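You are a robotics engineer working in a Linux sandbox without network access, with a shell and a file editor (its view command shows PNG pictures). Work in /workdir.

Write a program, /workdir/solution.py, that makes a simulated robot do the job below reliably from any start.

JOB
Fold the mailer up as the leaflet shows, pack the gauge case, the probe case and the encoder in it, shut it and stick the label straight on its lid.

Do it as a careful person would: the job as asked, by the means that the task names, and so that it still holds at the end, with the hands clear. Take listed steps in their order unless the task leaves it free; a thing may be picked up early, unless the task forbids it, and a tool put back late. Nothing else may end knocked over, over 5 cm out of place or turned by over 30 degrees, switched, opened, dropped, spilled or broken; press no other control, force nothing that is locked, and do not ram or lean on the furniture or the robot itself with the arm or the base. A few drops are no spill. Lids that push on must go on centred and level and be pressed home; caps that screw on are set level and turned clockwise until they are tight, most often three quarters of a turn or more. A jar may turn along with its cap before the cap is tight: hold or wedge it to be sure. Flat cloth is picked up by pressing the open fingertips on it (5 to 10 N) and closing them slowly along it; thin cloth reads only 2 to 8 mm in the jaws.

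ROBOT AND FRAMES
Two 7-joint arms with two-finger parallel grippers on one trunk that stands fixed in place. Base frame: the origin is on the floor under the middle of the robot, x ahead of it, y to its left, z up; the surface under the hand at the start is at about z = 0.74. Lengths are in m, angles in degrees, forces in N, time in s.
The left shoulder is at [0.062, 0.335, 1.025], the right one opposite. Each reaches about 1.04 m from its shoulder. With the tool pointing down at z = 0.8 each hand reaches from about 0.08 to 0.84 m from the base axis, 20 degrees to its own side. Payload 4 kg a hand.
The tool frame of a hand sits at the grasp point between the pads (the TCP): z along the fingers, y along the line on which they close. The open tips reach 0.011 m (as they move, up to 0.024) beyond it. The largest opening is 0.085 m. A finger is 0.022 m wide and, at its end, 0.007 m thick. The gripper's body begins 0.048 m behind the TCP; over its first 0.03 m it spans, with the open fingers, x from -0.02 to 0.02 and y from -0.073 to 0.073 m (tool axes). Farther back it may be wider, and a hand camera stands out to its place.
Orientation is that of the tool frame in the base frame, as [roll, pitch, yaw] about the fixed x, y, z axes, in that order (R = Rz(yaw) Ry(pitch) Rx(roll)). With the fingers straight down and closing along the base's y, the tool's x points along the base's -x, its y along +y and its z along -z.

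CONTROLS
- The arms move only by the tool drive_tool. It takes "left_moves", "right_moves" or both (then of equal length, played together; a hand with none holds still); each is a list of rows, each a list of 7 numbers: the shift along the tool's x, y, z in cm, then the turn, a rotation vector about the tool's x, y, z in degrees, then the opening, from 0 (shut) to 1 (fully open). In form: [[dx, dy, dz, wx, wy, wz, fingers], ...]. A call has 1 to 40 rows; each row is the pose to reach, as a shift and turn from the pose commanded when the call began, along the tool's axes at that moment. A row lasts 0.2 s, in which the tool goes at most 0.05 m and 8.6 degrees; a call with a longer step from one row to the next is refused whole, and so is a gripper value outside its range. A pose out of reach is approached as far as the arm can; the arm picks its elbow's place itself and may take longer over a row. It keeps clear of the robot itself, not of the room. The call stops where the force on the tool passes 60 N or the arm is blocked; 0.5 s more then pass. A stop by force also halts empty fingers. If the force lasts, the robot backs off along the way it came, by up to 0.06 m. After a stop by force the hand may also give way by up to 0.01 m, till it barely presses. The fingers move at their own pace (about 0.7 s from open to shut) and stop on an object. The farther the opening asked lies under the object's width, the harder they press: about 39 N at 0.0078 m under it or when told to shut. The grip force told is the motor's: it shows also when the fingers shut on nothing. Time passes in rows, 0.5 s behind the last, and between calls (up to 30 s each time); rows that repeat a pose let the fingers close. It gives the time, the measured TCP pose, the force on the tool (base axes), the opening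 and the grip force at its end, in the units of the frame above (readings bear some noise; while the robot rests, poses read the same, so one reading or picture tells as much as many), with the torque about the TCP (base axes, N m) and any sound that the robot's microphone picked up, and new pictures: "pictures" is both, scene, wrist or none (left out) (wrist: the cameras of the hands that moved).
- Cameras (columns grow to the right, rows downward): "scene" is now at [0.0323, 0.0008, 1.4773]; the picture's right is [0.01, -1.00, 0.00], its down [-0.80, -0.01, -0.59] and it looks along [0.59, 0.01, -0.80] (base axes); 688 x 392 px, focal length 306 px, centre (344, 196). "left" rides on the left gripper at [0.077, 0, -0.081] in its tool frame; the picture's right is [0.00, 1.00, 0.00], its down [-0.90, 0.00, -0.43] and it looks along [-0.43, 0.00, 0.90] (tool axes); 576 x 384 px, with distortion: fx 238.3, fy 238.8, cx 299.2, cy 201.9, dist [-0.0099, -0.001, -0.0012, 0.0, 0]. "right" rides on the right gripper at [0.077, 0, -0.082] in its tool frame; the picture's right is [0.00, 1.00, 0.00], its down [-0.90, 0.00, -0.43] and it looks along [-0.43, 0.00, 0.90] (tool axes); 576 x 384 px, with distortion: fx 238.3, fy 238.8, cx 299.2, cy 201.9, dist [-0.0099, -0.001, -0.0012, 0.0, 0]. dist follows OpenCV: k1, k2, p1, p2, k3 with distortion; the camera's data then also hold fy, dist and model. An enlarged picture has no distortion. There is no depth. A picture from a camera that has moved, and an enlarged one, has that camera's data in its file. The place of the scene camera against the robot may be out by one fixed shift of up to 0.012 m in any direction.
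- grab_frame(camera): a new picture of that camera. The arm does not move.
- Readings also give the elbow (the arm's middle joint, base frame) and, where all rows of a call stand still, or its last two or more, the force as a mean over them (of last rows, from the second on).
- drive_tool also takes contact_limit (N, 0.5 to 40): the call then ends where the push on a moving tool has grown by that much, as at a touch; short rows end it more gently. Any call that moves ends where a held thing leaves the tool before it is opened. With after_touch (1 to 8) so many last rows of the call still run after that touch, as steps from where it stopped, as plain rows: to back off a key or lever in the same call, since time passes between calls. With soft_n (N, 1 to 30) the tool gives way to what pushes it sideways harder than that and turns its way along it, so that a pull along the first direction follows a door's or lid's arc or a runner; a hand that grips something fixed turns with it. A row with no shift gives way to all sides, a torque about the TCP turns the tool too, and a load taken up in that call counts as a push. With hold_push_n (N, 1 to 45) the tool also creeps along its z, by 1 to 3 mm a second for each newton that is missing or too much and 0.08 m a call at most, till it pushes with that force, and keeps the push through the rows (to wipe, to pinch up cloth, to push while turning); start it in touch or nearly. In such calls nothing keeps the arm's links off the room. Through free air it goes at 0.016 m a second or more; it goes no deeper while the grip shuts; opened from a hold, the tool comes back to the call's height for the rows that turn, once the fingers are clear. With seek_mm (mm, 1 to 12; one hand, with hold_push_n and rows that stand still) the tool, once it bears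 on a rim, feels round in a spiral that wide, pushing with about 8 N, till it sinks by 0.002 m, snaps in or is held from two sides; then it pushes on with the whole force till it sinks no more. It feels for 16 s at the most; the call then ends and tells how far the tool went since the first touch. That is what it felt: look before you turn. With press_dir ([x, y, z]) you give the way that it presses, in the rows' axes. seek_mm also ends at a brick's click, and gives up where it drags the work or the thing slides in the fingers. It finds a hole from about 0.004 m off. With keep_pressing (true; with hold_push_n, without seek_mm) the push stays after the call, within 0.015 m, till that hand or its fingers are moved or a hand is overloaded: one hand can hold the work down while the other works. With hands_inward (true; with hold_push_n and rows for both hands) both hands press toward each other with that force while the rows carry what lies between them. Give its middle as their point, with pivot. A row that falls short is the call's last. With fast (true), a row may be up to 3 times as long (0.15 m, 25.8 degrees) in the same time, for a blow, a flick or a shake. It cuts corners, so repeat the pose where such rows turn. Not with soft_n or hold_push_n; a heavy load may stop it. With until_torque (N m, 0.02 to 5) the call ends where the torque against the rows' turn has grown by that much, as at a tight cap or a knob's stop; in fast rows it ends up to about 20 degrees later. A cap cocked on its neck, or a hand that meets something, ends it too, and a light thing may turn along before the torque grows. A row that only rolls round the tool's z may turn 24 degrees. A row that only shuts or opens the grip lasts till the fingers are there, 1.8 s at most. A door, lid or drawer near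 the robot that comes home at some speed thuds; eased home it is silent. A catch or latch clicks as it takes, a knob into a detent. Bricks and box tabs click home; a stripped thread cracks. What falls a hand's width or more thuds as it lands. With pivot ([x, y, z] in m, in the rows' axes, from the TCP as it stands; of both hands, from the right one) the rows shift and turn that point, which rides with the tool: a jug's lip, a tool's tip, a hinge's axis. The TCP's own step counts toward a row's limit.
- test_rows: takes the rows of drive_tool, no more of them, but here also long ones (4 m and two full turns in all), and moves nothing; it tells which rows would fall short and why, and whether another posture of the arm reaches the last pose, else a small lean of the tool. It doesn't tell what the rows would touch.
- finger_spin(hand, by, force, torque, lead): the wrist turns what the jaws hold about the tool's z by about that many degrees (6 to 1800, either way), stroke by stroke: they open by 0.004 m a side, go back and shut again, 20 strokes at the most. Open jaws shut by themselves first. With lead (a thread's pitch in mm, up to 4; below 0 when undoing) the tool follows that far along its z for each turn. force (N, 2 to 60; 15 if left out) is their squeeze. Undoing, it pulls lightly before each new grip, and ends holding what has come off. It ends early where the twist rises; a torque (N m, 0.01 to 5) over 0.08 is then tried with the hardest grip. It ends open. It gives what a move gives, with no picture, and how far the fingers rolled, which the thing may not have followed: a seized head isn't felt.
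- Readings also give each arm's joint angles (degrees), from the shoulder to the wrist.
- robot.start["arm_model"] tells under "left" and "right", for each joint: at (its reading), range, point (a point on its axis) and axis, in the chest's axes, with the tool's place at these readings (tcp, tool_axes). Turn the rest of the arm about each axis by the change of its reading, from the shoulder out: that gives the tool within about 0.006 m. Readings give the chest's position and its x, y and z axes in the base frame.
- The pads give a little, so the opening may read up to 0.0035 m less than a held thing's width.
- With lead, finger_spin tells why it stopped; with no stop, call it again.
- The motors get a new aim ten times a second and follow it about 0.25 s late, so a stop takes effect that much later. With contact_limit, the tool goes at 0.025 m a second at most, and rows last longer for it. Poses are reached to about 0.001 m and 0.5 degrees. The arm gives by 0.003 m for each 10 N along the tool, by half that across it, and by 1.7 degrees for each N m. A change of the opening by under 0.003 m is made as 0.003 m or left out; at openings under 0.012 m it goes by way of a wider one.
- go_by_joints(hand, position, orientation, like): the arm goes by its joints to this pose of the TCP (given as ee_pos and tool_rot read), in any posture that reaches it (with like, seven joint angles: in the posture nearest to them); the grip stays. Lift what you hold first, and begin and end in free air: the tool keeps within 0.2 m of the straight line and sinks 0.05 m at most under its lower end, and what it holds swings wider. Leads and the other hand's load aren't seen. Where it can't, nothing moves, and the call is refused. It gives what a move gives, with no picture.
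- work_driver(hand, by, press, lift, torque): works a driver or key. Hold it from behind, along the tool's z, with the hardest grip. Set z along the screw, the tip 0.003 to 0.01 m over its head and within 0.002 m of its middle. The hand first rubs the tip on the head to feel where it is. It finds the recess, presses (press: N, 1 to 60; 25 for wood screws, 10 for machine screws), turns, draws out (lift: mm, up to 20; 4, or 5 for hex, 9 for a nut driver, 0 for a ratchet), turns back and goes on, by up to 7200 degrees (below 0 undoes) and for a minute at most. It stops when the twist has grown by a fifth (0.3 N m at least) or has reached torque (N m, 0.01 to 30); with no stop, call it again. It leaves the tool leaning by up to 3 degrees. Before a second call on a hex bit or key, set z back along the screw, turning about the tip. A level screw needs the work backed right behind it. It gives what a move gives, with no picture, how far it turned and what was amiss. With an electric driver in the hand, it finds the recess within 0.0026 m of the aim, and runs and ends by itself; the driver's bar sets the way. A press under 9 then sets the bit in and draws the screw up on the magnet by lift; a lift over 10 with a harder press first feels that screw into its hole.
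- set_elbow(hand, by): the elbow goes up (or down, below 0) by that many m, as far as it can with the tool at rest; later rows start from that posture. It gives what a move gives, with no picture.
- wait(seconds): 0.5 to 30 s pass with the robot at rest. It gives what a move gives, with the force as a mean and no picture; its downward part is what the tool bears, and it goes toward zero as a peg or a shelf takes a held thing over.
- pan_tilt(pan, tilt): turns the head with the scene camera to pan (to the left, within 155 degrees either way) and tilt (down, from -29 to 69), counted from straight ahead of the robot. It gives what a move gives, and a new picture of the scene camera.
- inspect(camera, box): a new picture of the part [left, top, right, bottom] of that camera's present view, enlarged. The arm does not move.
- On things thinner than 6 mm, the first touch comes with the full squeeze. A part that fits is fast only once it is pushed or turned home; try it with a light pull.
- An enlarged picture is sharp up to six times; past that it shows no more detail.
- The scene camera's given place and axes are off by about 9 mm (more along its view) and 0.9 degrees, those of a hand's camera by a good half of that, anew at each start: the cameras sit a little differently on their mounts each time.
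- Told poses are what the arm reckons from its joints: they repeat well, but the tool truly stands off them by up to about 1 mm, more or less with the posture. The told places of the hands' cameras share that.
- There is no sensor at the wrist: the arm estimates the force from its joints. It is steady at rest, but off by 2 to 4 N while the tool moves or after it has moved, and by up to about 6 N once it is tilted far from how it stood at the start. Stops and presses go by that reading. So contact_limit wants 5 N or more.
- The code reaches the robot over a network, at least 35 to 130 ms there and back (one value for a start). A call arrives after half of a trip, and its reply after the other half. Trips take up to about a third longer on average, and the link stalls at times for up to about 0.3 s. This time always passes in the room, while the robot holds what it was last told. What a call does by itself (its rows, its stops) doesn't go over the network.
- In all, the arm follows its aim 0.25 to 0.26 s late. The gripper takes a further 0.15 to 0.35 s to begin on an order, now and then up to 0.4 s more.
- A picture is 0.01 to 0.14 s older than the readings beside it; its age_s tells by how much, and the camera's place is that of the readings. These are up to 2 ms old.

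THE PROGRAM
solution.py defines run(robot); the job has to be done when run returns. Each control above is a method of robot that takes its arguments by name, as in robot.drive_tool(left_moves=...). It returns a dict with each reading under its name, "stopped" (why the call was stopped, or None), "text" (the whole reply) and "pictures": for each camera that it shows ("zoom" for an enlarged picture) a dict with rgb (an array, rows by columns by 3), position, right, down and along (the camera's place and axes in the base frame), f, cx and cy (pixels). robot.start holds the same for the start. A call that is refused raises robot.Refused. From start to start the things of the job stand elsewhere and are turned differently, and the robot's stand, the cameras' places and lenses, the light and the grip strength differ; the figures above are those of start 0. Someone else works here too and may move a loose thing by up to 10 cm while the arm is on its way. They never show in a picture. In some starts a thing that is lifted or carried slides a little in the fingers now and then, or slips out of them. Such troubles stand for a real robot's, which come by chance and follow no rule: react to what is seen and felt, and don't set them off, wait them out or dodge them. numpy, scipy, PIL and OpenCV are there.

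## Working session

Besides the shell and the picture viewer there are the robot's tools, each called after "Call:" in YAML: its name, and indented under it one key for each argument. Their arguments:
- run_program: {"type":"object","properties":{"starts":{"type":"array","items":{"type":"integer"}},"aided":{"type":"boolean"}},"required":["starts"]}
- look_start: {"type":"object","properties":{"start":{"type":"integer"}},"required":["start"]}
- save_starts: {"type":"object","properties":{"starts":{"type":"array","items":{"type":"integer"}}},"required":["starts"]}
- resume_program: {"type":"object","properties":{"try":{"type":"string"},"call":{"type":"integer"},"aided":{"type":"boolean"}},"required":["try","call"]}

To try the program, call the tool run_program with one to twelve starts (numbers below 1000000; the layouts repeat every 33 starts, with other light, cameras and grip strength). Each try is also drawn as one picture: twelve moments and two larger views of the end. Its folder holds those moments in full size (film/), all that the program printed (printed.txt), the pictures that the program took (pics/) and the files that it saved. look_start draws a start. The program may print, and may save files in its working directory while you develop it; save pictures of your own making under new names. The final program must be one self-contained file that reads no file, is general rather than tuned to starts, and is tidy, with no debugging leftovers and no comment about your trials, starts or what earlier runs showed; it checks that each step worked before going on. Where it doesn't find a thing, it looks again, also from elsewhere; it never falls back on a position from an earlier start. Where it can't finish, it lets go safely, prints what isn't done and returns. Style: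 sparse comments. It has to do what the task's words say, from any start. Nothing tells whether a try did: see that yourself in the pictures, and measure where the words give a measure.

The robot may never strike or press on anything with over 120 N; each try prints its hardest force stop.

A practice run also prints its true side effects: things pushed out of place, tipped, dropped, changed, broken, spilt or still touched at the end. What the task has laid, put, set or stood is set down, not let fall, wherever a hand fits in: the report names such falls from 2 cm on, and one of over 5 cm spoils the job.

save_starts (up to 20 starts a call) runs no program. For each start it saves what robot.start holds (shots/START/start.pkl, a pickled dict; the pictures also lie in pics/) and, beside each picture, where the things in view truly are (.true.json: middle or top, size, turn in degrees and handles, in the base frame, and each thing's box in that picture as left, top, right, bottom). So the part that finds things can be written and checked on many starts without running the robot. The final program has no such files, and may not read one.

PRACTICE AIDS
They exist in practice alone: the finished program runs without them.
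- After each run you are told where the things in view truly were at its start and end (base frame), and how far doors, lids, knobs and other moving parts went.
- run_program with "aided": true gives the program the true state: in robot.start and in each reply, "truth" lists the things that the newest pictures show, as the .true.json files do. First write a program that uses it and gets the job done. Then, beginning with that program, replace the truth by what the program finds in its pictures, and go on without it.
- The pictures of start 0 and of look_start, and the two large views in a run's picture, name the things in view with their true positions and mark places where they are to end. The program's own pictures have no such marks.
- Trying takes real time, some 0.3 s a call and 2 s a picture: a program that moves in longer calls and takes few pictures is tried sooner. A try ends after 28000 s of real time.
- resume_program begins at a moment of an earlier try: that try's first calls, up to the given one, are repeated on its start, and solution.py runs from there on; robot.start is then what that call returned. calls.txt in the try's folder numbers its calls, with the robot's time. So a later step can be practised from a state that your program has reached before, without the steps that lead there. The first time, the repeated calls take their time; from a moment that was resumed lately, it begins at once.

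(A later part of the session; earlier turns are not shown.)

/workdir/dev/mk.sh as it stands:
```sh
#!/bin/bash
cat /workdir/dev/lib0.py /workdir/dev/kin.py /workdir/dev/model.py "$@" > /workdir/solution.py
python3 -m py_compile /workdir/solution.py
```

Call:
run_program:
  starts: [4,8,17]
  aided: true

```text
start 4: the program crashed; ended at 21 s after 20 calls; force stops 0; side effects: none; picture: runs/054_start4/film.png
truly, at the start (base frame, m): mailer middle [0.53, 0.155, 0.741], turned -86.0 degrees; gauge case middle [0.379, 0.362, 0.748], turned 54.0 degrees; mailer inside top [0.534, 0.155, 0.743], turned -86.0 degrees; probe case middle [0.662, 0.407, 0.748], turned -144.0 degrees; encoder middle [0.495, 0.584, 0.748], turned -109.0 degrees; label middle [0.693, -0.249, 0.815], turned -98.0 degrees; mailer left inner wall middle [0.514, 0.381, 0.741], turned to 0.0 degrees (shut 90.0, open 0.0); mailer left wall top middle [0.517, 0.341, 0.741], turned to 0.0 degrees (shut 90.0, open 0.0); mailer right front ear middle [0.437, 0.013, 0.741], turned to -0.0 degrees (shut 90.0, open 0.0); mailer left outer wall middle [0.52, 0.301, 0.741], turned to 0.0 degrees (shut 90.0, open 0.0); mailer front wall middle [0.427, 0.148, 0.741], turned to 0.0 degrees (shut 90.0, open 0.0); mailer left front ear middle [0.418, 0.282, 0.741], turned to -0.0 degrees (shut 90.0, open 0.0); mailer right outer wall middle [0.541, 0.009, 0.741], turned to 0.0 degrees (shut 90.0, open 0.0); mailer right wall top middle [0.543, -0.031, 0.741], turned to 0.0 degrees (shut 90.0, open 0.0); mailer right inner wall middle [0.546, -0.072, 0.741], turned to 0.0 degrees (shut 90.0, open 0.0); mailer left back ear middle [0.623, 0.297, 0.741], turned to 0.0 degrees (shut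 90.0, open 0.0)
truly, at the end (base frame, m): mailer middle [0.53, 0.155, 0.741], turned -86.0 degrees; gauge case middle [0.379, 0.362, 0.748], turned 54.0 degrees; mailer inside top [0.534, 0.155, 0.743], turned -86.0 degrees; probe case middle [0.662, 0.407, 0.748], turned -144.0 degrees; encoder middle [0.495, 0.584, 0.748], turned -109.0 degrees; label middle [0.693, -0.249, 0.815], turned -98.0 degrees; mailer right outer wall middle [0.541, 0.009, 0.741], turned to 0.0 degrees (shut 90.0, open 0.0); mailer right wall top middle [0.543, -0.031, 0.741], turned to 0.0 degrees (shut 90.0, open 0.0); mailer right front ear middle [0.437, 0.013, 0.741], turned to -0.0 degrees (shut 90.0, open 0.0); mailer right back ear middle [0.642, 0.027, 0.741], turned to 0.0 degrees (shut 90.0, open 0.0); mailer front wall middle [0.427, 0.148, 0.741], turned to 0.0 degrees (shut 90.0, open 0.0); mailer right inner wall middle [0.546, -0.072, 0.741], turned to 0.0 degrees (shut 90.0, open 0.0); mailer back wall middle [0.634, 0.162, 0.741], turned to -0.0 degrees (shut 90.0, open 0.0); mailer right lid wing middle [0.746, 0.045, 0.741], turned to 0.0 degrees (shut 90.0, open 0.0); mailer lid middle [0.736, 0.17, 0.741], turned to 0.0 degrees (shut 90.0, open 0.0); mailer left outer wall middle [0.52, 0.301, 0.741], turned to 0.0 degrees (shut 90.0, open 0.0)
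truly, parts that move: mailer left inner wall turns from 90 (shut) to 0 (open) degrees: 0 at the start, 0 to 0 on the way, 0 at the end; mailer left wall top turns from 90 (shut) to 0 (open) degrees: 0 at the start, 0 to 0 on the way, 0 at the end; mailer right front ear turns from 90 (shut) to 0 (open) degrees: -0 at the start, -0 to -0 on the way, -0 at the end; mailer left outer wall turns from 90 (shut) to 0 (open) degrees: 0 at the start, 0 to 0 on the way, 0 at the end; mailer front wall turns from 90 (shut) to 0 (open) degrees: 0 at the start, 0 to 0 on the way, 0 at the end; mailer left front ear turns from 90 (shut) to 0 (open) degrees: -0 at the start, -0 to -0 on the way, -0 at the end; mailer right outer wall turns from 90 (shut) to 0 (open) degrees: 0 at the start, 0 to 0 on the way, 0 at the end; mailer right wall top turns from 90 (shut) to 0 (open) degrees: 0 at the start, 0 to 0 on the way, 0 at the end
None
   q l[29, 12, 44, 77, -8, 95, -166] ey0.29 r[-35, 14, -41, 74, 9, 94, 175] ey-0.39
   q l[41, 31, 46, 77, -22, 81, -176] ey0.19 r[-34, 14, -41, 74, 9, 94, 175] ey-0.39
   q l[23, 35, 24, 64, -14, 83, -92] ey0.24 r[-34, 14, -41, 74, 9, 94, 175] ey-0.39
   q l[31, 12, 47, 77, -9, 95, -165] ey0.29 r[31, 50, -36, 40, 27, 96, 126] ey-0.17
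   > r travel missed [-9.0, 11.0, 0.0]
Traceback (most recent call last):
  File "solution.py", line 722, in run
    rig.travel(h,p); qs(rig); framed(rig,h,pts,'wrist')
    ~~~~~~~~~~^^^^^
  File "solution.py", line 281, in travel
    raise Failed(f'the {hand} arm did not get through ({stopped})')
<run_path>.Failed: the right arm did not get through (None)

start 8: the program crashed; ended at 20 s after 20 calls; force stops 0; side effects: none; picture: runs/054_start8/film.png
truly, at the start (base frame, m): mailer middle [0.558, 0.203, 0.741], turned -139.0 degrees; gauge case middle [0.436, 0.497, 0.748], turned -153.0 degrees; mailer inside top [0.561, 0.2, 0.743], turned -139.0 degrees; probe case middle [0.655, 0.496, 0.748], turned -129.0 degrees; encoder middle [0.808, 0.408, 0.748], turned -92.0 degrees; label middle [0.455, -0.395, 0.815], turned -82.0 degrees; mailer right inner wall middle [0.388, 0.053, 0.741], turned to 0.0 degrees (shut 90.0, open 0.0); mailer left front ear middle [0.592, 0.369, 0.741], turned to -0.0 degrees (shut 90.0, open 0.0); mailer right wall top middle [0.418, 0.079, 0.741], turned to 0.0 degrees (shut 90.0, open 0.0); mailer right outer wall middle [0.449, 0.106, 0.741], turned to 0.0 degrees (shut 90.0, open 0.0); mailer right back ear middle [0.525, 0.036, 0.741], turned to 0.0 degrees (shut 90.0, open 0.0); mailer front wall middle [0.49, 0.281, 0.741], turned to 0.0 degrees (shut 90.0, open 0.0); mailer right front ear middle [0.389, 0.191, 0.741], turned to -0.0 degrees (shut 90.0, open 0.0); mailer left outer wall middle [0.668, 0.299, 0.741], turned to 0.0 degrees (shut 90.0, open 0.0); mailer left wall top middle [0.699, 0.326, 0.741], turned to 0.0 degrees (shut 90.0, open 0.0); mailer right lid wing middle [0.601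, -0.036, 0.741], turned to 0.0 degrees (shut 90.0, open 0.0)
truly, at the end (base frame, m): mailer middle [0.558, 0.203, 0.741], turned -139.0 degrees; gauge case middle [0.436, 0.497, 0.748], turned -153.0 degrees; mailer inside top [0.561, 0.2, 0.743], turned -139.0 degrees; probe case middle [0.655, 0.496, 0.748], turned -129.0 degrees; encoder middle [0.808, 0.408, 0.748], turned -92.0 degrees; label middle [0.455, -0.395, 0.815], turned -82.0 degrees; mailer right back ear middle [0.525, 0.036, 0.741], turned to 0.0 degrees (shut 90.0, open 0.0); mailer right outer wall middle [0.449, 0.106, 0.741], turned to 0.0 degrees (shut 90.0, open 0.0); mailer back wall middle [0.627, 0.124, 0.741], turned to -0.0 degrees (shut 90.0, open 0.0); mailer right lid wing middle [0.601, -0.036, 0.741], turned to 0.0 degrees (shut 90.0, open 0.0); mailer right wall top middle [0.418, 0.079, 0.741], turned to 0.0 degrees (shut 90.0, open 0.0); mailer right inner wall middle [0.388, 0.053, 0.741], turned to 0.0 degrees (shut 90.0, open 0.0); mailer lid middle [0.695, 0.047, 0.741], turned to 0.0 degrees (shut 90.0, open 0.0); mailer right front ear middle [0.389, 0.191, 0.741], turned to -0.0 degrees (shut 90.0, open 0.0); mailer front wall middle [0.49, 0.281, 0.741], turned to 0.0 degrees (shut 90.0, open 0.0); mailer tuck flap middle [0.76, -0.027, 0.741], turned to -0.0 degrees (shut 90.0, open 0.0)
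truly, parts that move: mailer right inner wall turns from 90 (shut) to 0 (open) degrees: 0 at the start, 0 to 0 on the way, 0 at the end; mailer left front ear turns from 90 (shut) to 0 (open) degrees: -0 at the start, -0 to -0 on the way, -0 at the end; mailer right wall top turns from 90 (shut) to 0 (open) degrees: 0 at the start, 0 to 0 on the way, 0 at the end; mailer right outer wall turns from 90 (shut) to 0 (open) degrees: 0 at the start, 0 to 0 on the way, 0 at the end; mailer right back ear turns from 90 (shut) to 0 (open) degrees: 0 at the start, 0 to 0 on the way, 0 at the end; mailer front wall turns from 90 (shut) to 0 (open) degrees: 0 at the start, 0 to 0 on the way, 0 at the end; mailer right front ear turns from 90 (shut) to 0 (open) degrees: -0 at the start, -0 to -0 on the way, -0 at the end; mailer left outer wall turns from 90 (shut) to 0 (open) degrees: 0 at the start, 0 to 0 on the way, 0 at the end
None
   q l[28, 12, 42, 77, -8, 94, -166] ey0.29 r[-34, 14, -41, 74, 9, 94, 175] ey-0.39
   q l[42, 32, 48, 76, -24, 82, -175] ey0.18 r[-34, 14, -41, 74, 9, 94, 175] ey-0.39
   q l[25, 37, 25, 62, -15, 85, -92] ey0.23 r[-34, 14, -41, 74, 9, 94, 175] ey-0.39
   q l[32, 13, 49, 77, -9, 95, -165] ey0.28 r[31, 50, -36, 40, 27, 96, 127] ey-0.17
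   > r travel missed [-10.0, 10.0, -1.0]
Traceback (most recent call last):
  File "solution.py", line 722, in run
    rig.travel(h,p); qs(rig); framed(rig,h,pts,'wrist')
    ~~~~~~~~~~^^^^^
  File "solution.py", line 281, in travel
    raise Failed(f'the {hand} arm did not get through ({stopped})')
<run_path>.Failed: the right arm did not get through (None)

start 17: the program crashed; ended at 10 s after 13 calls; force stops 0; side effects: none; picture: runs/054_start17/film.png
truly, at the start (base frame, m): mailer middle [0.566, -0.121, 0.741], turned 30.0 degrees; gauge case middle [0.706, 0.352, 0.748], turned -38.0 degrees; mailer inside top [0.564, -0.118, 0.743], turned 30.0 degrees; probe case middle [0.532, 0.289, 0.748], turned -167.0 degrees; encoder middle [0.753, 0.114, 0.748], turned -154.0 degrees; label middle [0.511, -0.48, 0.815], turned -125.0 degrees; mailer left outer wall middle [0.439, -0.195, 0.741], turned to 0.0 degrees (shut 90.0, open 0.0); mailer left front ear middle [0.501, -0.278, 0.741], turned to -0.0 degrees (shut 90.0, open 0.0); mailer tuck flap middle [0.412, 0.143, 0.741], turned to -0.0 degrees (shut 90.0, open 0.0); mailer left wall top middle [0.404, -0.215, 0.741], turned to 0.0 degrees (shut 90.0, open 0.0); mailer front wall middle [0.618, -0.211, 0.741], turned to 0.0 degrees (shut 90.0, open 0.0); mailer right lid wing middle [0.57, 0.121, 0.741], turned to 0.0 degrees (shut 90.0, open 0.0); mailer left inner wall middle [0.369, -0.235, 0.741], turned to 0.0 degrees (shut 90.0, open 0.0); mailer left back ear middle [0.397, -0.1, 0.741], turned to 0.0 degrees (shut 90.0, open 0.0); mailer lid middle [0.462, 0.057, 0.741], turned to 0.0 degrees (shut 90.0, open 0.0); mailer back wall middle [0.513, -0.031, 0.741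], turned to -0.0 degrees (shut 90.0, open 0.0)
truly, at the end (base frame, m): mailer middle [0.566, -0.121, 0.741], turned 30.0 degrees; gauge case middle [0.706, 0.352, 0.748], turned -38.0 degrees; mailer inside top [0.564, -0.118, 0.743], turned 30.0 degrees; probe case middle [0.532, 0.289, 0.748], turned -167.0 degrees; encoder middle [0.753, 0.114, 0.748], turned -154.0 degrees; label middle [0.511, -0.48, 0.815], turned -125.0 degrees; mailer back wall middle [0.513, -0.031, 0.741], turned to -0.0 degrees (shut 90.0, open 0.0); mailer lid middle [0.462, 0.057, 0.741], turned to 0.0 degrees (shut 90.0, open 0.0); mailer right back ear middle [0.631, 0.036, 0.741], turned to 0.0 degrees (shut 90.0, open 0.0); mailer right lid wing middle [0.57, 0.121, 0.741], turned to 0.0 degrees (shut 90.0, open 0.0); mailer left back ear middle [0.397, -0.1, 0.741], turned to 0.0 degrees (shut 90.0, open 0.0); mailer left lid wing middle [0.353, -0.005, 0.741], turned to 0.0 degrees (shut 90.0, open 0.0); mailer tuck flap middle [0.412, 0.143, 0.741], turned to -0.0 degrees (shut 90.0, open 0.0); mailer right outer wall middle [0.692, -0.048, 0.741], turned to 0.0 degrees (shut 90.0, open 0.0); mailer left front ear middle [0.501, -0.278, 0.741], turned to -0.0 degrees (shut 90.0, open 0.0); mailer left outer wall middle [0.439, -0.195, 0.741], turned to 0.0 degrees (shut 90.0, open 0.0)
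truly, parts that move: mailer left outer wall turns from 90 (shut) to 0 (open) degrees: 0 at the start, 0 to 0 on the way, 0 at the end; mailer left front ear turns from 90 (shut) to 0 (open) degrees: -0 at the start, -0 to -0 on the way, -0 at the end; mailer tuck flap turns from 90 (shut) to 0 (open) degrees: -0 at the start, -0 to -0 on the way, -0 at the end; mailer left wall top turns from 90 (shut) to 0 (open) degrees: 0 at the start, 0 to 0 on the way, 0 at the end; mailer front wall turns from 90 (shut) to 0 (open) degrees: 0 at the start, 0 to 0 on the way, 0 at the end; mailer right lid wing turns from 90 (shut) to 0 (open) degrees: 0 at the start, 0 to 0 on the way, 0 at the end; mailer left inner wall turns from 90 (shut) to 0 (open) degrees: 0 at the start, 0 to 0 on the way, 0 at the end; mailer left back ear turns from 90 (shut) to 0 (open) degrees: 0 at the start, 0 to 0 on the way, 0 at the end
   > l stopped in row 4 (left hand): the arm was blocked (upper arm on something outside); the commanded pose is now the measured one [21.0, -64.0, -71.0]
   > r stopped in row 4 (left hand): the arm was blocked (upper arm on something outside); the commanded pose is now the measured one [26.0, 75.0, -67.0]
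stopped in row 4 (left hand): the arm was blocked (upper arm on something outside); the commanded pose is now the measured one
   q l[-42, 33, -81, 83, 32, 90, 144] ey0.49 r[-32, 23, -57, 82, 19, 85, 156] ey-0.42
   q l[11, 45, -63, 66, 39, 90, 114] ey0.28 r[-32, 23, -57, 82, 19, 85, 156] ey-0.42
   > l travel missed [-14.0, -1.0, -0.0]
Traceback (most recent call last):
  File "solution.py", line 722, in run
    rig.travel(h,p); qs(rig); framed(rig,h,pts,'wrist')
    ~~~~~~~~~~^^^^^
  File "solution.py", line 281, in travel
    raise Failed(f'the {hand} arm did not get through ({stopped})')
<run_path>.Failed: the left arm did not get through (None)
```

```bash
cd /workdir; python3 - <<'E'
import pickle,json,numpy as np,cv2,glob
for n in range(20):
    s=pickle.load(open(f'shots/{n}/start.pkl','rb'))
    print(n,np.round(s['left_joint angles']).astype(int).tolist(),np.round(s['left_elbow'],2),np.round(s['left_tool_rot']),np.round(s['right_joint angles']).astype(int).tolist(),np.round(s['right_elbow'],2))
ims=[]
for fn in sorted(glob.glob('runs/054_start8/d*.pkl')):
    d=pickle.load(open(fn,'rb')); z=d['zoom']['rgb']; print(fn,d['tag'],z.shape,d['zoom']['f']); im=np.zeros((392,688,3),np.uint8); im[:z.shape[0],:z.shape[1]]=z; ims.append(im)
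cv2.imwrite('/tmp/v.png',np.vstack([np.hstack(ims[:3]),np.hstack(ims[3:6])])[...,::-1])
E
```

```text
0 [26, 37, 66, 82, -33, 83, -140] [0.29 0.23 1.36] [-180.    0.  180.] [1, 31, -36, 73, 18, 81, 145] [ 0.27 -0.33  1.39]
1 [-27, 31, -60, 92, 28, 74, 143] [0.25 0.44 1.39] [ 180.    0. -180.] [-10, 31, -46, 80, 22, 78, 143] [ 0.27 -0.37  1.39]
2 [26, 33, 60, 83, -29, 81, -145] [0.28 0.24 1.37] [-180.    0.  180.] [8, 36, -33, 71, 19, 79, 140] [ 0.3  -0.3   1.37]
3 [3, 14, -26, 87, 6, 81, 151] [0.16 0.33 1.43] [-180.    0.  180.] [-7, 32, -46, 77, 22, 81, 142] [ 0.28 -0.36  1.39]
4 [8, 25, 44, 88, -18, 74, -141] [0.24 0.31 1.4 ] [ 180.    0. -180.] [44, 21, -3, 81, 1, 79, 133] [ 0.17 -0.23  1.42]
5 [23, 25, 40, 89, -16, 72, -160] [0.23 0.27 1.41] [-180.    0.  180.] [9, 34, -30, 69, 16, 81, 142] [ 0.29 -0.3   1.38]
6 [42, 31, 66, 94, -29, 74, -150] [0.23 0.19 1.38] [180.   0. 180.] [4, 35, -34, 76, 19, 75, 141] [ 0.3  -0.32  1.37]
7 [-15, 28, -49, 79, 21, 82, 146] [0.25 0.39 1.4 ] [180.   0. 180.] [-14, 32, -52, 81, 25, 79, 142] [ 0.27 -0.39  1.39]
8 [4, 26, 43, 81, -18, 80, -140] [0.25 0.32 1.4 ] [180.   0. 180.] [48, 22, 1, 75, 0, 84, 133] [ 0.17 -0.22  1.42]
9 [-3, 12, -29, 90, 6, 80, 153] [0.14 0.34 1.44] [-180.    0.  180.] [-7, 19, -44, 87, 13, 80, 143] [ 0.19 -0.35  1.43]
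10 [20, 32, 59, 89, -28, 75, -137] [0.28 0.26 1.38] [180.   0. 180.] [42, 19, -3, 86, 1, 75, 135] [ 0.17 -0.24  1.42]
11 [-29, 40, -59, 81, 34, 78, 149] [0.29 0.46 1.35] [-180.    0.  180.] [12, 35, -26, 73, 15, 75, 143] [ 0.3  -0.29  1.37]
12 [-42, 27, -62, 92, 24, 76, 157] [0.19 0.46 1.4 ] [180.   0. 180.] [-11, 30, -49, 77, 23, 82, 143] [ 0.26 -0.38  1.39]
13 [-48, 30, -79, 92, 30, 83, 146] [0.19 0.49 1.39] [ 180.    0. -180.] [25, 29, -17, 82, 8, 70, 138] [ 0.24 -0.25  1.39]
14 [-15, 23, -41, 83, 15, 80, 154] [0.21 0.38 1.41] [-180.    0.  180.] [-6, 34, -45, 82, 24, 74, 140] [ 0.29 -0.36  1.37]
15 [-11, 33, -48, 84, 25, 74, 141] [0.28 0.38 1.38] [-180.    0.  180.] [-40, 39, -83, 91, 39, 85, 135] [ 0.25 -0.51  1.36]
16 [-18, 28, -46, 90, 21, 72, 148] [0.24 0.39 1.4 ] [-180.    0.  180.] [-5, 31, -42, 77, 20, 79, 144] [ 0.27 -0.35  1.39]
17 [-28, 39, -73, 88, 38, 81, 132] [0.29 0.46 1.35] [-180.    0.  180.] [-16, 32, -53, 84, 26, 77, 142] [ 0.27 -0.4   1.39]
18 [-9, 23, -32, 86, 12, 74, 155] [0.22 0.36 1.41] [-180.    0.  180.] [-20, 32, -56, 85, 27, 77, 142] [ 0.26 -0.41  1.38]
19 [-39, 43, -68, 82, 39, 81, 150] [0.27 0.51 1.34] [180.   0. 180.] [20, 22, -19, 75, 7, 84, 142] [ 0.21 -0.28  1.41]
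runs/054_start8/d000.pkl blank (392, 688, 3) 709.4
runs/054_start8/d001.pkl items (392, 688, 3) 807.9
runs/054_start8/d002.pkl label (392, 688, 3) 1491.6
runs/054_start8/d003.pkl wrist (384, 576, 3) 293.9
runs/054_start8/d004.pkl wrist (384, 576, 3) 289.3
runs/054_start8/d005.pkl wrist (384, 576, 3) 287.4
```

View /tmp/v.png

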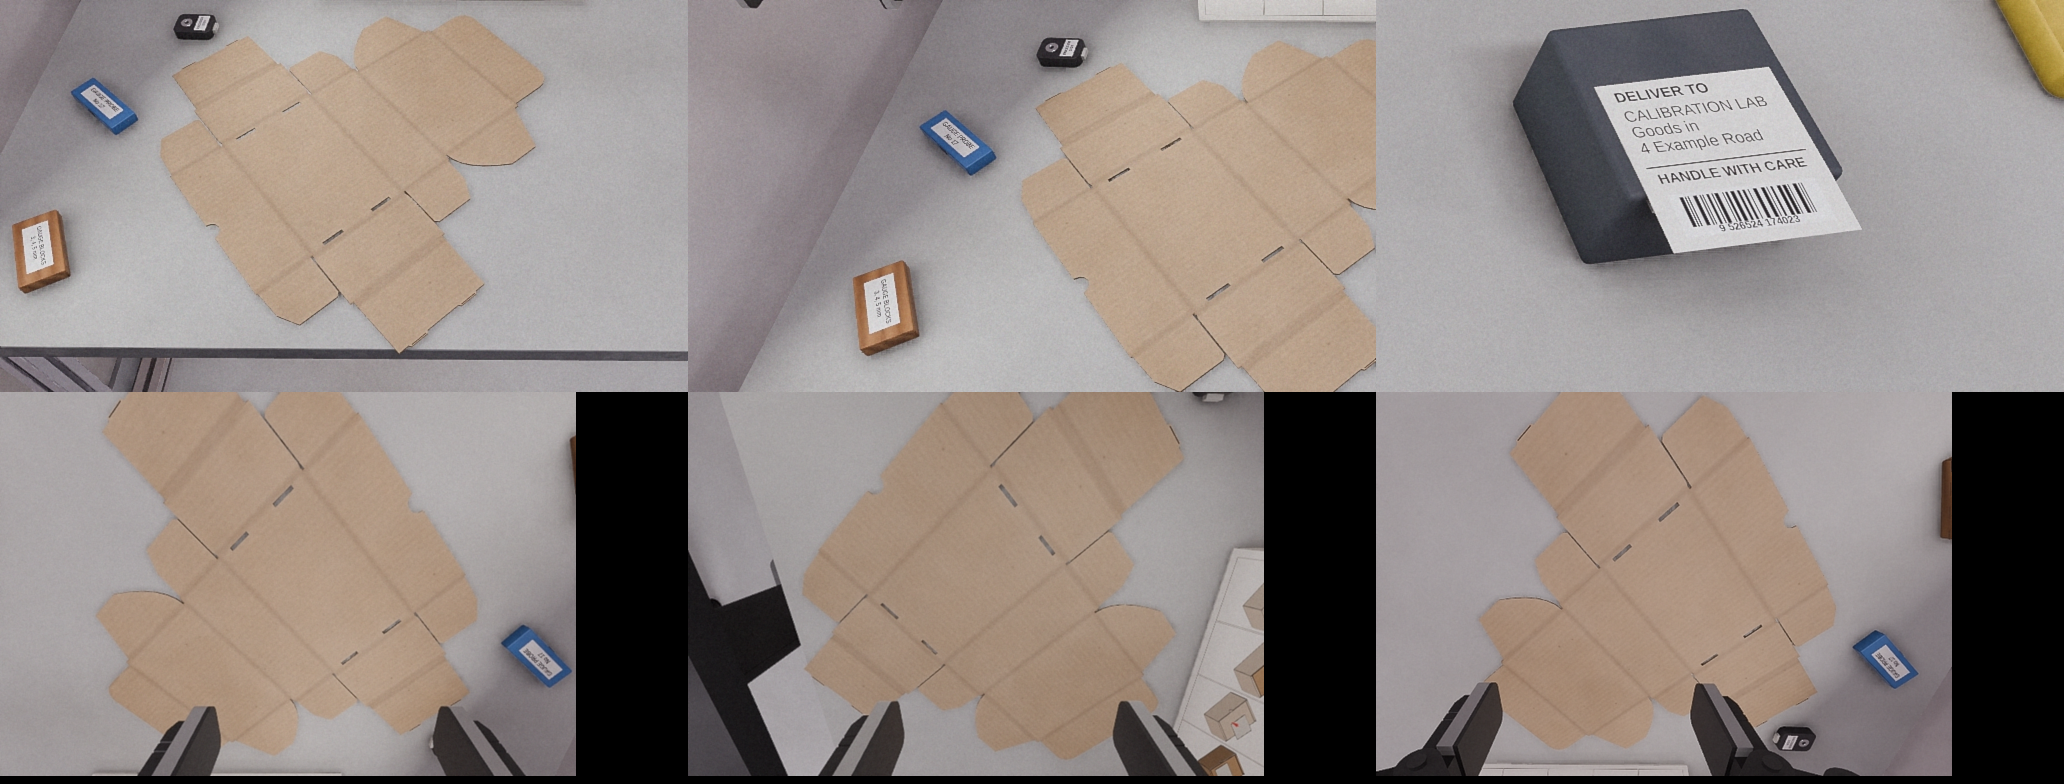

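```bash
cd /workdir; ls; ls src; wc -l src/*; cat src/mk.sh; cat src/a_head.py src/b_arm.py
```

```text
__pycache__
dev
dry.py
pics
runs
shots
solution.py
src
start0
a_head.py
b_arm.py
c_model.py
d_fold.py
dev.py
e_label.py
f_pack.py
mk.sh
t1.py
   86 src/a_head.py
  209 src/b_arm.py
   55 src/c_model.py
  293 src/d_fold.py
   64 src/dev.py
   77 src/e_label.py
   60 src/f_pack.py
    2 src/mk.sh
   16 src/t1.py
  862 total
#!/bin/bash
cd /workdir/src; cat a_head.py b_arm.py c_model.py dev.py "$@" > /workdir/solution.py; python3 -m py_compile /workdir/solution.py
"""Fold a roll-end mailer, pack three things in it, shut it and label it.

Base-frame lengths are in metres. Lengths in the mailer's own frame are in millimetres:
X to its right, Y toward its lid, Z up from the table.
"""
import re

import cv2
import numpy as np
from scipy.optimize import least_squares
from scipy.spatial.transform import Rotation

TABLE = 0.74
TIP = 24.0
X, Y, Z = np.eye(3)
HAND = {-1: 'left', 1: 'right'}


class Failed(Exception):
    """A step that could not be completed."""


def sin(degrees):
    return np.sin(np.radians(degrees))


def cos(degrees):
    return np.cos(np.radians(degrees))


def unit(v):
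    return np.asarray(v, float) / np.linalg.norm(v)


def wrap(degrees, period=360):
    return (degrees + period / 2) % period - period / 2


def heading(v):
    return np.degrees(np.arctan2(v[1], v[0]))


def turn(axis, degrees):
    return Rotation.from_rotvec(unit(axis) * degrees, degrees=True).as_matrix()


def aim(z, x):
    """Tool axes with the fingers along z and the camera's side toward x."""
    z = unit(z)
    y = unit(np.cross(z, x))
    return np.column_stack([np.cross(y, z), y, z])


def lean(x, y, camera):
    """Tool axes with the wrist leaning by x degrees toward +X and by y toward +Y."""
    return aim([-np.tan(np.radians(x)), -np.tan(np.radians(y)), -1], camera)


def tip_reach(gap):
    """How far the fingertips stand beyond the TCP at this opening, in mm."""
    return np.sqrt(57.5 ** 2 - (gap / 2 - 5.6) ** 2) - 33.2


def between(a, b, count):
    """count poses (position, axes, opening) that lead evenly from a to b."""
    swing = Rotation.from_matrix(a[1].T @ b[1]).as_rotvec()
    return [(a[0] + (b[0] - a[0]) * t, a[1] @ Rotation.from_rotvec(swing * t).as_matrix(), a[2] + (b[2] - a[2]) * t)
            for t in np.arange(1, count + 1) / count]


def rows_needed(a, b, step, swing):
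    angle = np.degrees(Rotation.from_matrix(a[1].T @ b[1]).magnitude())
    return max(1, int(np.ceil(max(np.linalg.norm(b[0] - a[0]) / step, angle / swing) - 1e-6)))


def densify(path, step=0.03, swing=10):
    poses = [path[0]]
    for pose in path[1:]:
        poses += between(poses[-1], pose, rows_needed(poses[-1], pose, step, swing))
    return poses


def shifted(pose, by=0, grip=None):
    return pose[0] + by, pose[1], pose[2] if grip is None else grip


class Chain:
    """Kinematics of one arm in the base frame, for choosing postures."""

    def __init__(self, start, hand):
        model = start['arm_model'][hand]
        chest, origin = np.array(start['chest axes']).T, np.array(start['chest position'])
        self.q0, self.limits = np.radians(model['at']), np.radians(model['range'])
        self.points = np.array(model['point']) @ chest.T + origin
        self.axes = np.array([unit(chest @ axis) for axis in model['axis']])
        self.tcp = chest @ model['tcp'] + origin
        self.tool = Rotation.from_matrix(chest @ np.array(model['tool_axes']).T).as_matrix()
        self.shoulder = self.points[1]
        self.side = np.sign(self.shoulder[1])

    def forward(self, q):
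        R, t = np.tile(np.eye(3), (len(q), 1, 1)), np.zeros((len(q), 3))
        points, axes = [], []
        for point, axis, change in zip(self.points, self.axes, (q - self.q0).T):
            points.append(R @ point + t)
            axes.append(R @ axis)
            R = R @ Rotation.from_rotvec(np.outer(change, axis)).as_matrix()
            t = points[-1] - R @ point
        return R @ self.tcp + t, R @ self.tool, np.stack(points, 1), np.stack(axes, 1)

    def solve(self, q, pose, rounds):
        for _ in range(rounds):
            p, R, points, axes = self.forward(q)
            error = np.hstack([pose[0] - p, 0.25 * Rotation.from_matrix(pose[1] @ R.transpose(0, 2, 1)).as_rotvec()])
            J = np.concatenate([np.cross(axes, p[:, None] - points), 0.25 * axes], 2)
            dq = (J @ np.linalg.solve(J.transpose(0, 2, 1) @ J + 1e-4 * np.eye(6), error[..., None]))[..., 0]
            q = q + dq / np.maximum(1, np.abs(dq).max(1, keepdims=True) / 0.4)
        p, R, points, _ = self.forward(q)
        return q, np.linalg.norm(pose[0] - p, axis=1) + 0.1 * np.linalg.norm(R - pose[1], axis=(1, 2)), points[:, 3]

    def strain(self, q, elbow):
        """How near postures are to joint limits, a straight wrist or an awkward elbow."""
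        def over(v):
            return np.maximum(v, 0) ** 2
        room = np.degrees(np.minimum(q - self.limits[:, 0], self.limits[:, 1] - q))
        out = elbow[:, 1] * self.side
        return (2 * over(1 - room / [20, 20, 20, 20, 20, 10, 20]).sum(1) + 2 * over(1 - np.abs(q[:, 5]) / 0.44)
                + over((out - (0.40 if self.side > 0 else 0.60)) / 0.04) + over((0.2 - out) / 0.05)
                + over((1.10 - elbow[:, 2]) / 0.06) + 0.1 * (q[:, 2] + 0.3) ** 2 + 0.02 * q[:, 4] ** 2)

    def track(self, q, path):
        """The worst strain along a path from each of the postures q, and the postures at its end."""
        worst = np.zeros(len(q))
        for pose in densify(path):
            q, miss, elbow = self.solve(q, pose, 3)
            worst = np.maximum(worst, self.strain(q, elbow) + 1000 * np.maximum(miss - 0.001, 0))
        return worst, q

    def postures(self, pose):
        swing = -self.side * np.radians(heading(pose[0] - self.shoulder))
        q = np.array([[swing + 0.7 * w, 0.8, w, 1.4, a, b, c] for w in np.arange(-1.5, 1.1, 0.3)
                      for a, b in ((0, 1), (0, -1), (1.5, 1), (-1.5, 1)) for c in (-1.6, 1.6)])
        q, miss, _ = self.solve(q, pose, 20)
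        q = wrap(q[miss < 0.002], 2 * np.pi)
        flipped = q * [1, 1, 1, 1, 1, -1, 1]
        flipped[:, [4, 6]] -= np.pi * np.sign(q[:, [4, 6]])
        q = np.vstack([q, flipped])
        return q[((q > self.limits[:, 0]) & (q < self.limits[:, 1])).all(1)]

    def best(self, path):
        """The least strain with which a path can be followed, and the posture to begin it in."""
        q = self.postures(path[0])
        if not len(q):
            return np.inf, None
        worst, _ = self.track(q, path)
        return worst.min(), q[worst.argmin()]

    def within_reach(self, pose):
        """The pose, drawn level toward the shoulder until the wrist reaches it."""
        arm = pose[0] - 0.31 * pose[1][:, 2] - self.shoulder
        spare = np.sqrt(max(0.69 ** 2 - arm[2] ** 2, 0)) - np.hypot(*arm[:2])
        return shifted(pose, min(spare, 0) * unit(arm * [1, 1, 0]))


class Rig:
    """The robot, moved through absolute poses (position, axes, opening)."""

    def __init__(self, robot):
        self.robot = robot
        self.state = dict(robot.start)
        self.chain = {hand: Chain(robot.start, hand) for hand in HAND.values()}
        self.aimed = {hand: (*self.measured(hand), min(1.0, self.gap(hand) / 85)) for hand in HAND.values()}
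        self.clicks = 0

    def measured(self, hand):
        angles = self.state[hand + '_tool_rot']
        return np.array(self.state[hand + '_ee_pos']), Rotation.from_euler('xyz', angles, degrees=True).as_matrix()

    def force(self, hand):
        return np.array(self.state[hand + '_wrist_force'])

    def gap(self, hand):
        return 1000 * self.state[hand + '_finger_gap']

    def call(self, control, **arguments):
        reply = getattr(self.robot, control)(**arguments)
        self.state.update(reply)
        self.clicks += str(reply.get('heard')).count('click')
        if reply.get('heard'): TRACE(self, 'sound', reply['heard'])
        return reply

    def resync(self, hand):
        self.aimed[hand] = (*self.measured(hand), self.aimed[hand][2])

    def move(self, paths, step=0.03, swing=8.0, dwell=0, **options):
        """Play {hand: poses} together; returns why the motion was stopped, or None."""
        rows = {hand: [self.aimed[hand]] for hand in paths}
        for keys in zip(*paths.values()):
            count = max(rows_needed(rows[hand][-1], key, step, swing) for hand, key in zip(paths, keys))
            for hand, key in zip(paths, keys):
                rows[hand] += between(rows[hand][-1], key, count)
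        rows = {hand: poses[1:] + poses[-1:] * dwell for hand, poses in rows.items()}
        while any(rows.values()):
            for hand, poses in rows.items():
                p0, R0, _ = self.aimed[hand]
                options[hand + '_moves'] = [
                    [*(100 * R0.T @ (p - p0)).tolist(), *Rotation.from_matrix(R0.T @ R).as_rotvec(degrees=True).tolist(),
                     float(np.clip(grip, 0, 1))] for p, R, grip in poses[:40]]
            stopped = self.call('drive_tool', **options)['stopped']
            slipped = stopped and 'left the tool' in stopped and re.search(r'row (\d+)', stopped)
            done = max(1, int(slipped.group(1))) if slipped else 40
            for hand, poses in rows.items():
                self.aimed[hand] = poses[:done][-1]
                if stopped or 'hold_push_n' in options or np.linalg.norm(self.measured(hand)[0] - self.aimed[hand][0]) > 0.03:
                    self.resync(hand)
                    TRACE(self, hand, stopped, poses[:done][-1])
                rows[hand] = poses[done:]
            if stopped and not slipped:
                return stopped
            for hand, poses in rows.items():
                if poses and rows_needed(self.aimed[hand], poses[0], 0.049, 8.5) > 1:
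                    return 'fell short'
        return None

    def go(self, hand, *path, **options):
        return self.move({hand: path}, **options)

    def grip(self, hand, opening, dwell=1):
        self.go(hand, shifted(self.aimed[hand], grip=opening), dwell=dwell)

    def rise(self, hand, height):
        pose = self.aimed[hand]
        return self.chain[hand].within_reach(shifted(pose, max(0, height - pose[0][2]) * Z))

    def approach(self, hand, path, height=0.93, via=()):
        """Bring the hand from above to the first pose of a path, in a posture that suits all of it."""
        chain = self.chain[hand]
        top = chain.within_reach(shifted(path[0], max(0, height - path[0][0][2]) * Z))
        up = self.rise(hand, height)
        least, _ = chain.best(path)
        if least > 30:
            raise Failed(f'the {hand} arm cannot reach its work')
        q = np.radians([self.state[hand + '_joint angles']])
        for route in self.routes(up, top, via):
            if chain.track(q, [self.aimed[hand], *route, *path])[0][0] < least + 0.5:
                TRACE(self, hand, 'direct %.1f' % least)
                return self.travel(hand, *route, path[0])
        rest = chain.within_reach((np.array([0.50, 0.27 * chain.side, 1.02]), top[1], top[2]))
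        cost, q = chain.best([rest, *via, top, *path])
        TRACE(self, hand, 'by joints %.1f %.1f' % (least, cost))
        if cost > 30:
            raise Failed(f'the {hand} arm cannot reach its work')
        self.travel(hand, up, chain.within_reach((rest[0], *up[1:])))
        self.call('go_by_joints', hand=hand, position=rest[0].tolist(), like=np.degrees(q).tolist(),
                  orientation=Rotation.from_matrix(rest[1]).as_euler('xyz', degrees=True).tolist())
        self.resync(hand)
        self.travel(hand, rest, *via, top, path[0])

    @staticmethod
    def routes(up, top, via):
        """Ways from one raised pose to another, with the wrist turning either way round."""
        yield [up, *via, top]
        first = via[0] if via else top
        twist = wrap(heading(first[1][:, 0]) - heading(up[1][:, 0]))
        twist -= 360 * np.sign(twist)
        if abs(twist) < 280:
            level = first[1].T @ turn(Z, twist) @ up[1]
            tilt = Rotation.from_matrix(level).as_rotvec()
            yield [up, *((up[0] + (first[0] - up[0]) * t,
                          turn(Z, twist * (t - 1)) @ first[1] @ Rotation.from_rotvec(tilt * (1 - t)).as_matrix(), first[2])
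                         for t in (0.25, 0.5, 0.75)), *via, top]

    def travel(self, hand, *path):
        """Move through free air, and make sure that the hand got there."""
        stopped = self.go(hand, *path, step=0.045)
        if not stopped and np.linalg.norm(self.measured(hand)[0] - path[-1][0]) > 0.003:
            TRACE(self, hand, 'travel missed', path[-1])
            self.resync(hand)
            stopped = self.go(hand, path[-1])
        if stopped or np.linalg.norm(self.measured(hand)[0] - path[-1][0]) > 0.006:
            raise Failed(f'the {hand} arm did not get through ({stopped})')

    def downward(self, hand):
        """The way to drive a hand for a plumb push. The slant makes up for the way the arm gives."""
        return 0.27 * unit((self.chain[hand].shoulder - self.aimed[hand][0]) * [1, 1, 0]) - Z

    def press(self, hand, newtons, deepest=0.028):
        """Bear down from where the hand touches."""
        slant, depth, more = self.downward(hand), 0, newtons / 2200
        while more > 0.001:
            self.go(hand, shifted(self.aimed[hand], more * slant), step=0.005)
            depth += more
            more = min((newtons - self.force(hand)[2]) / 1800, deepest - depth)
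        return depth * slant
```

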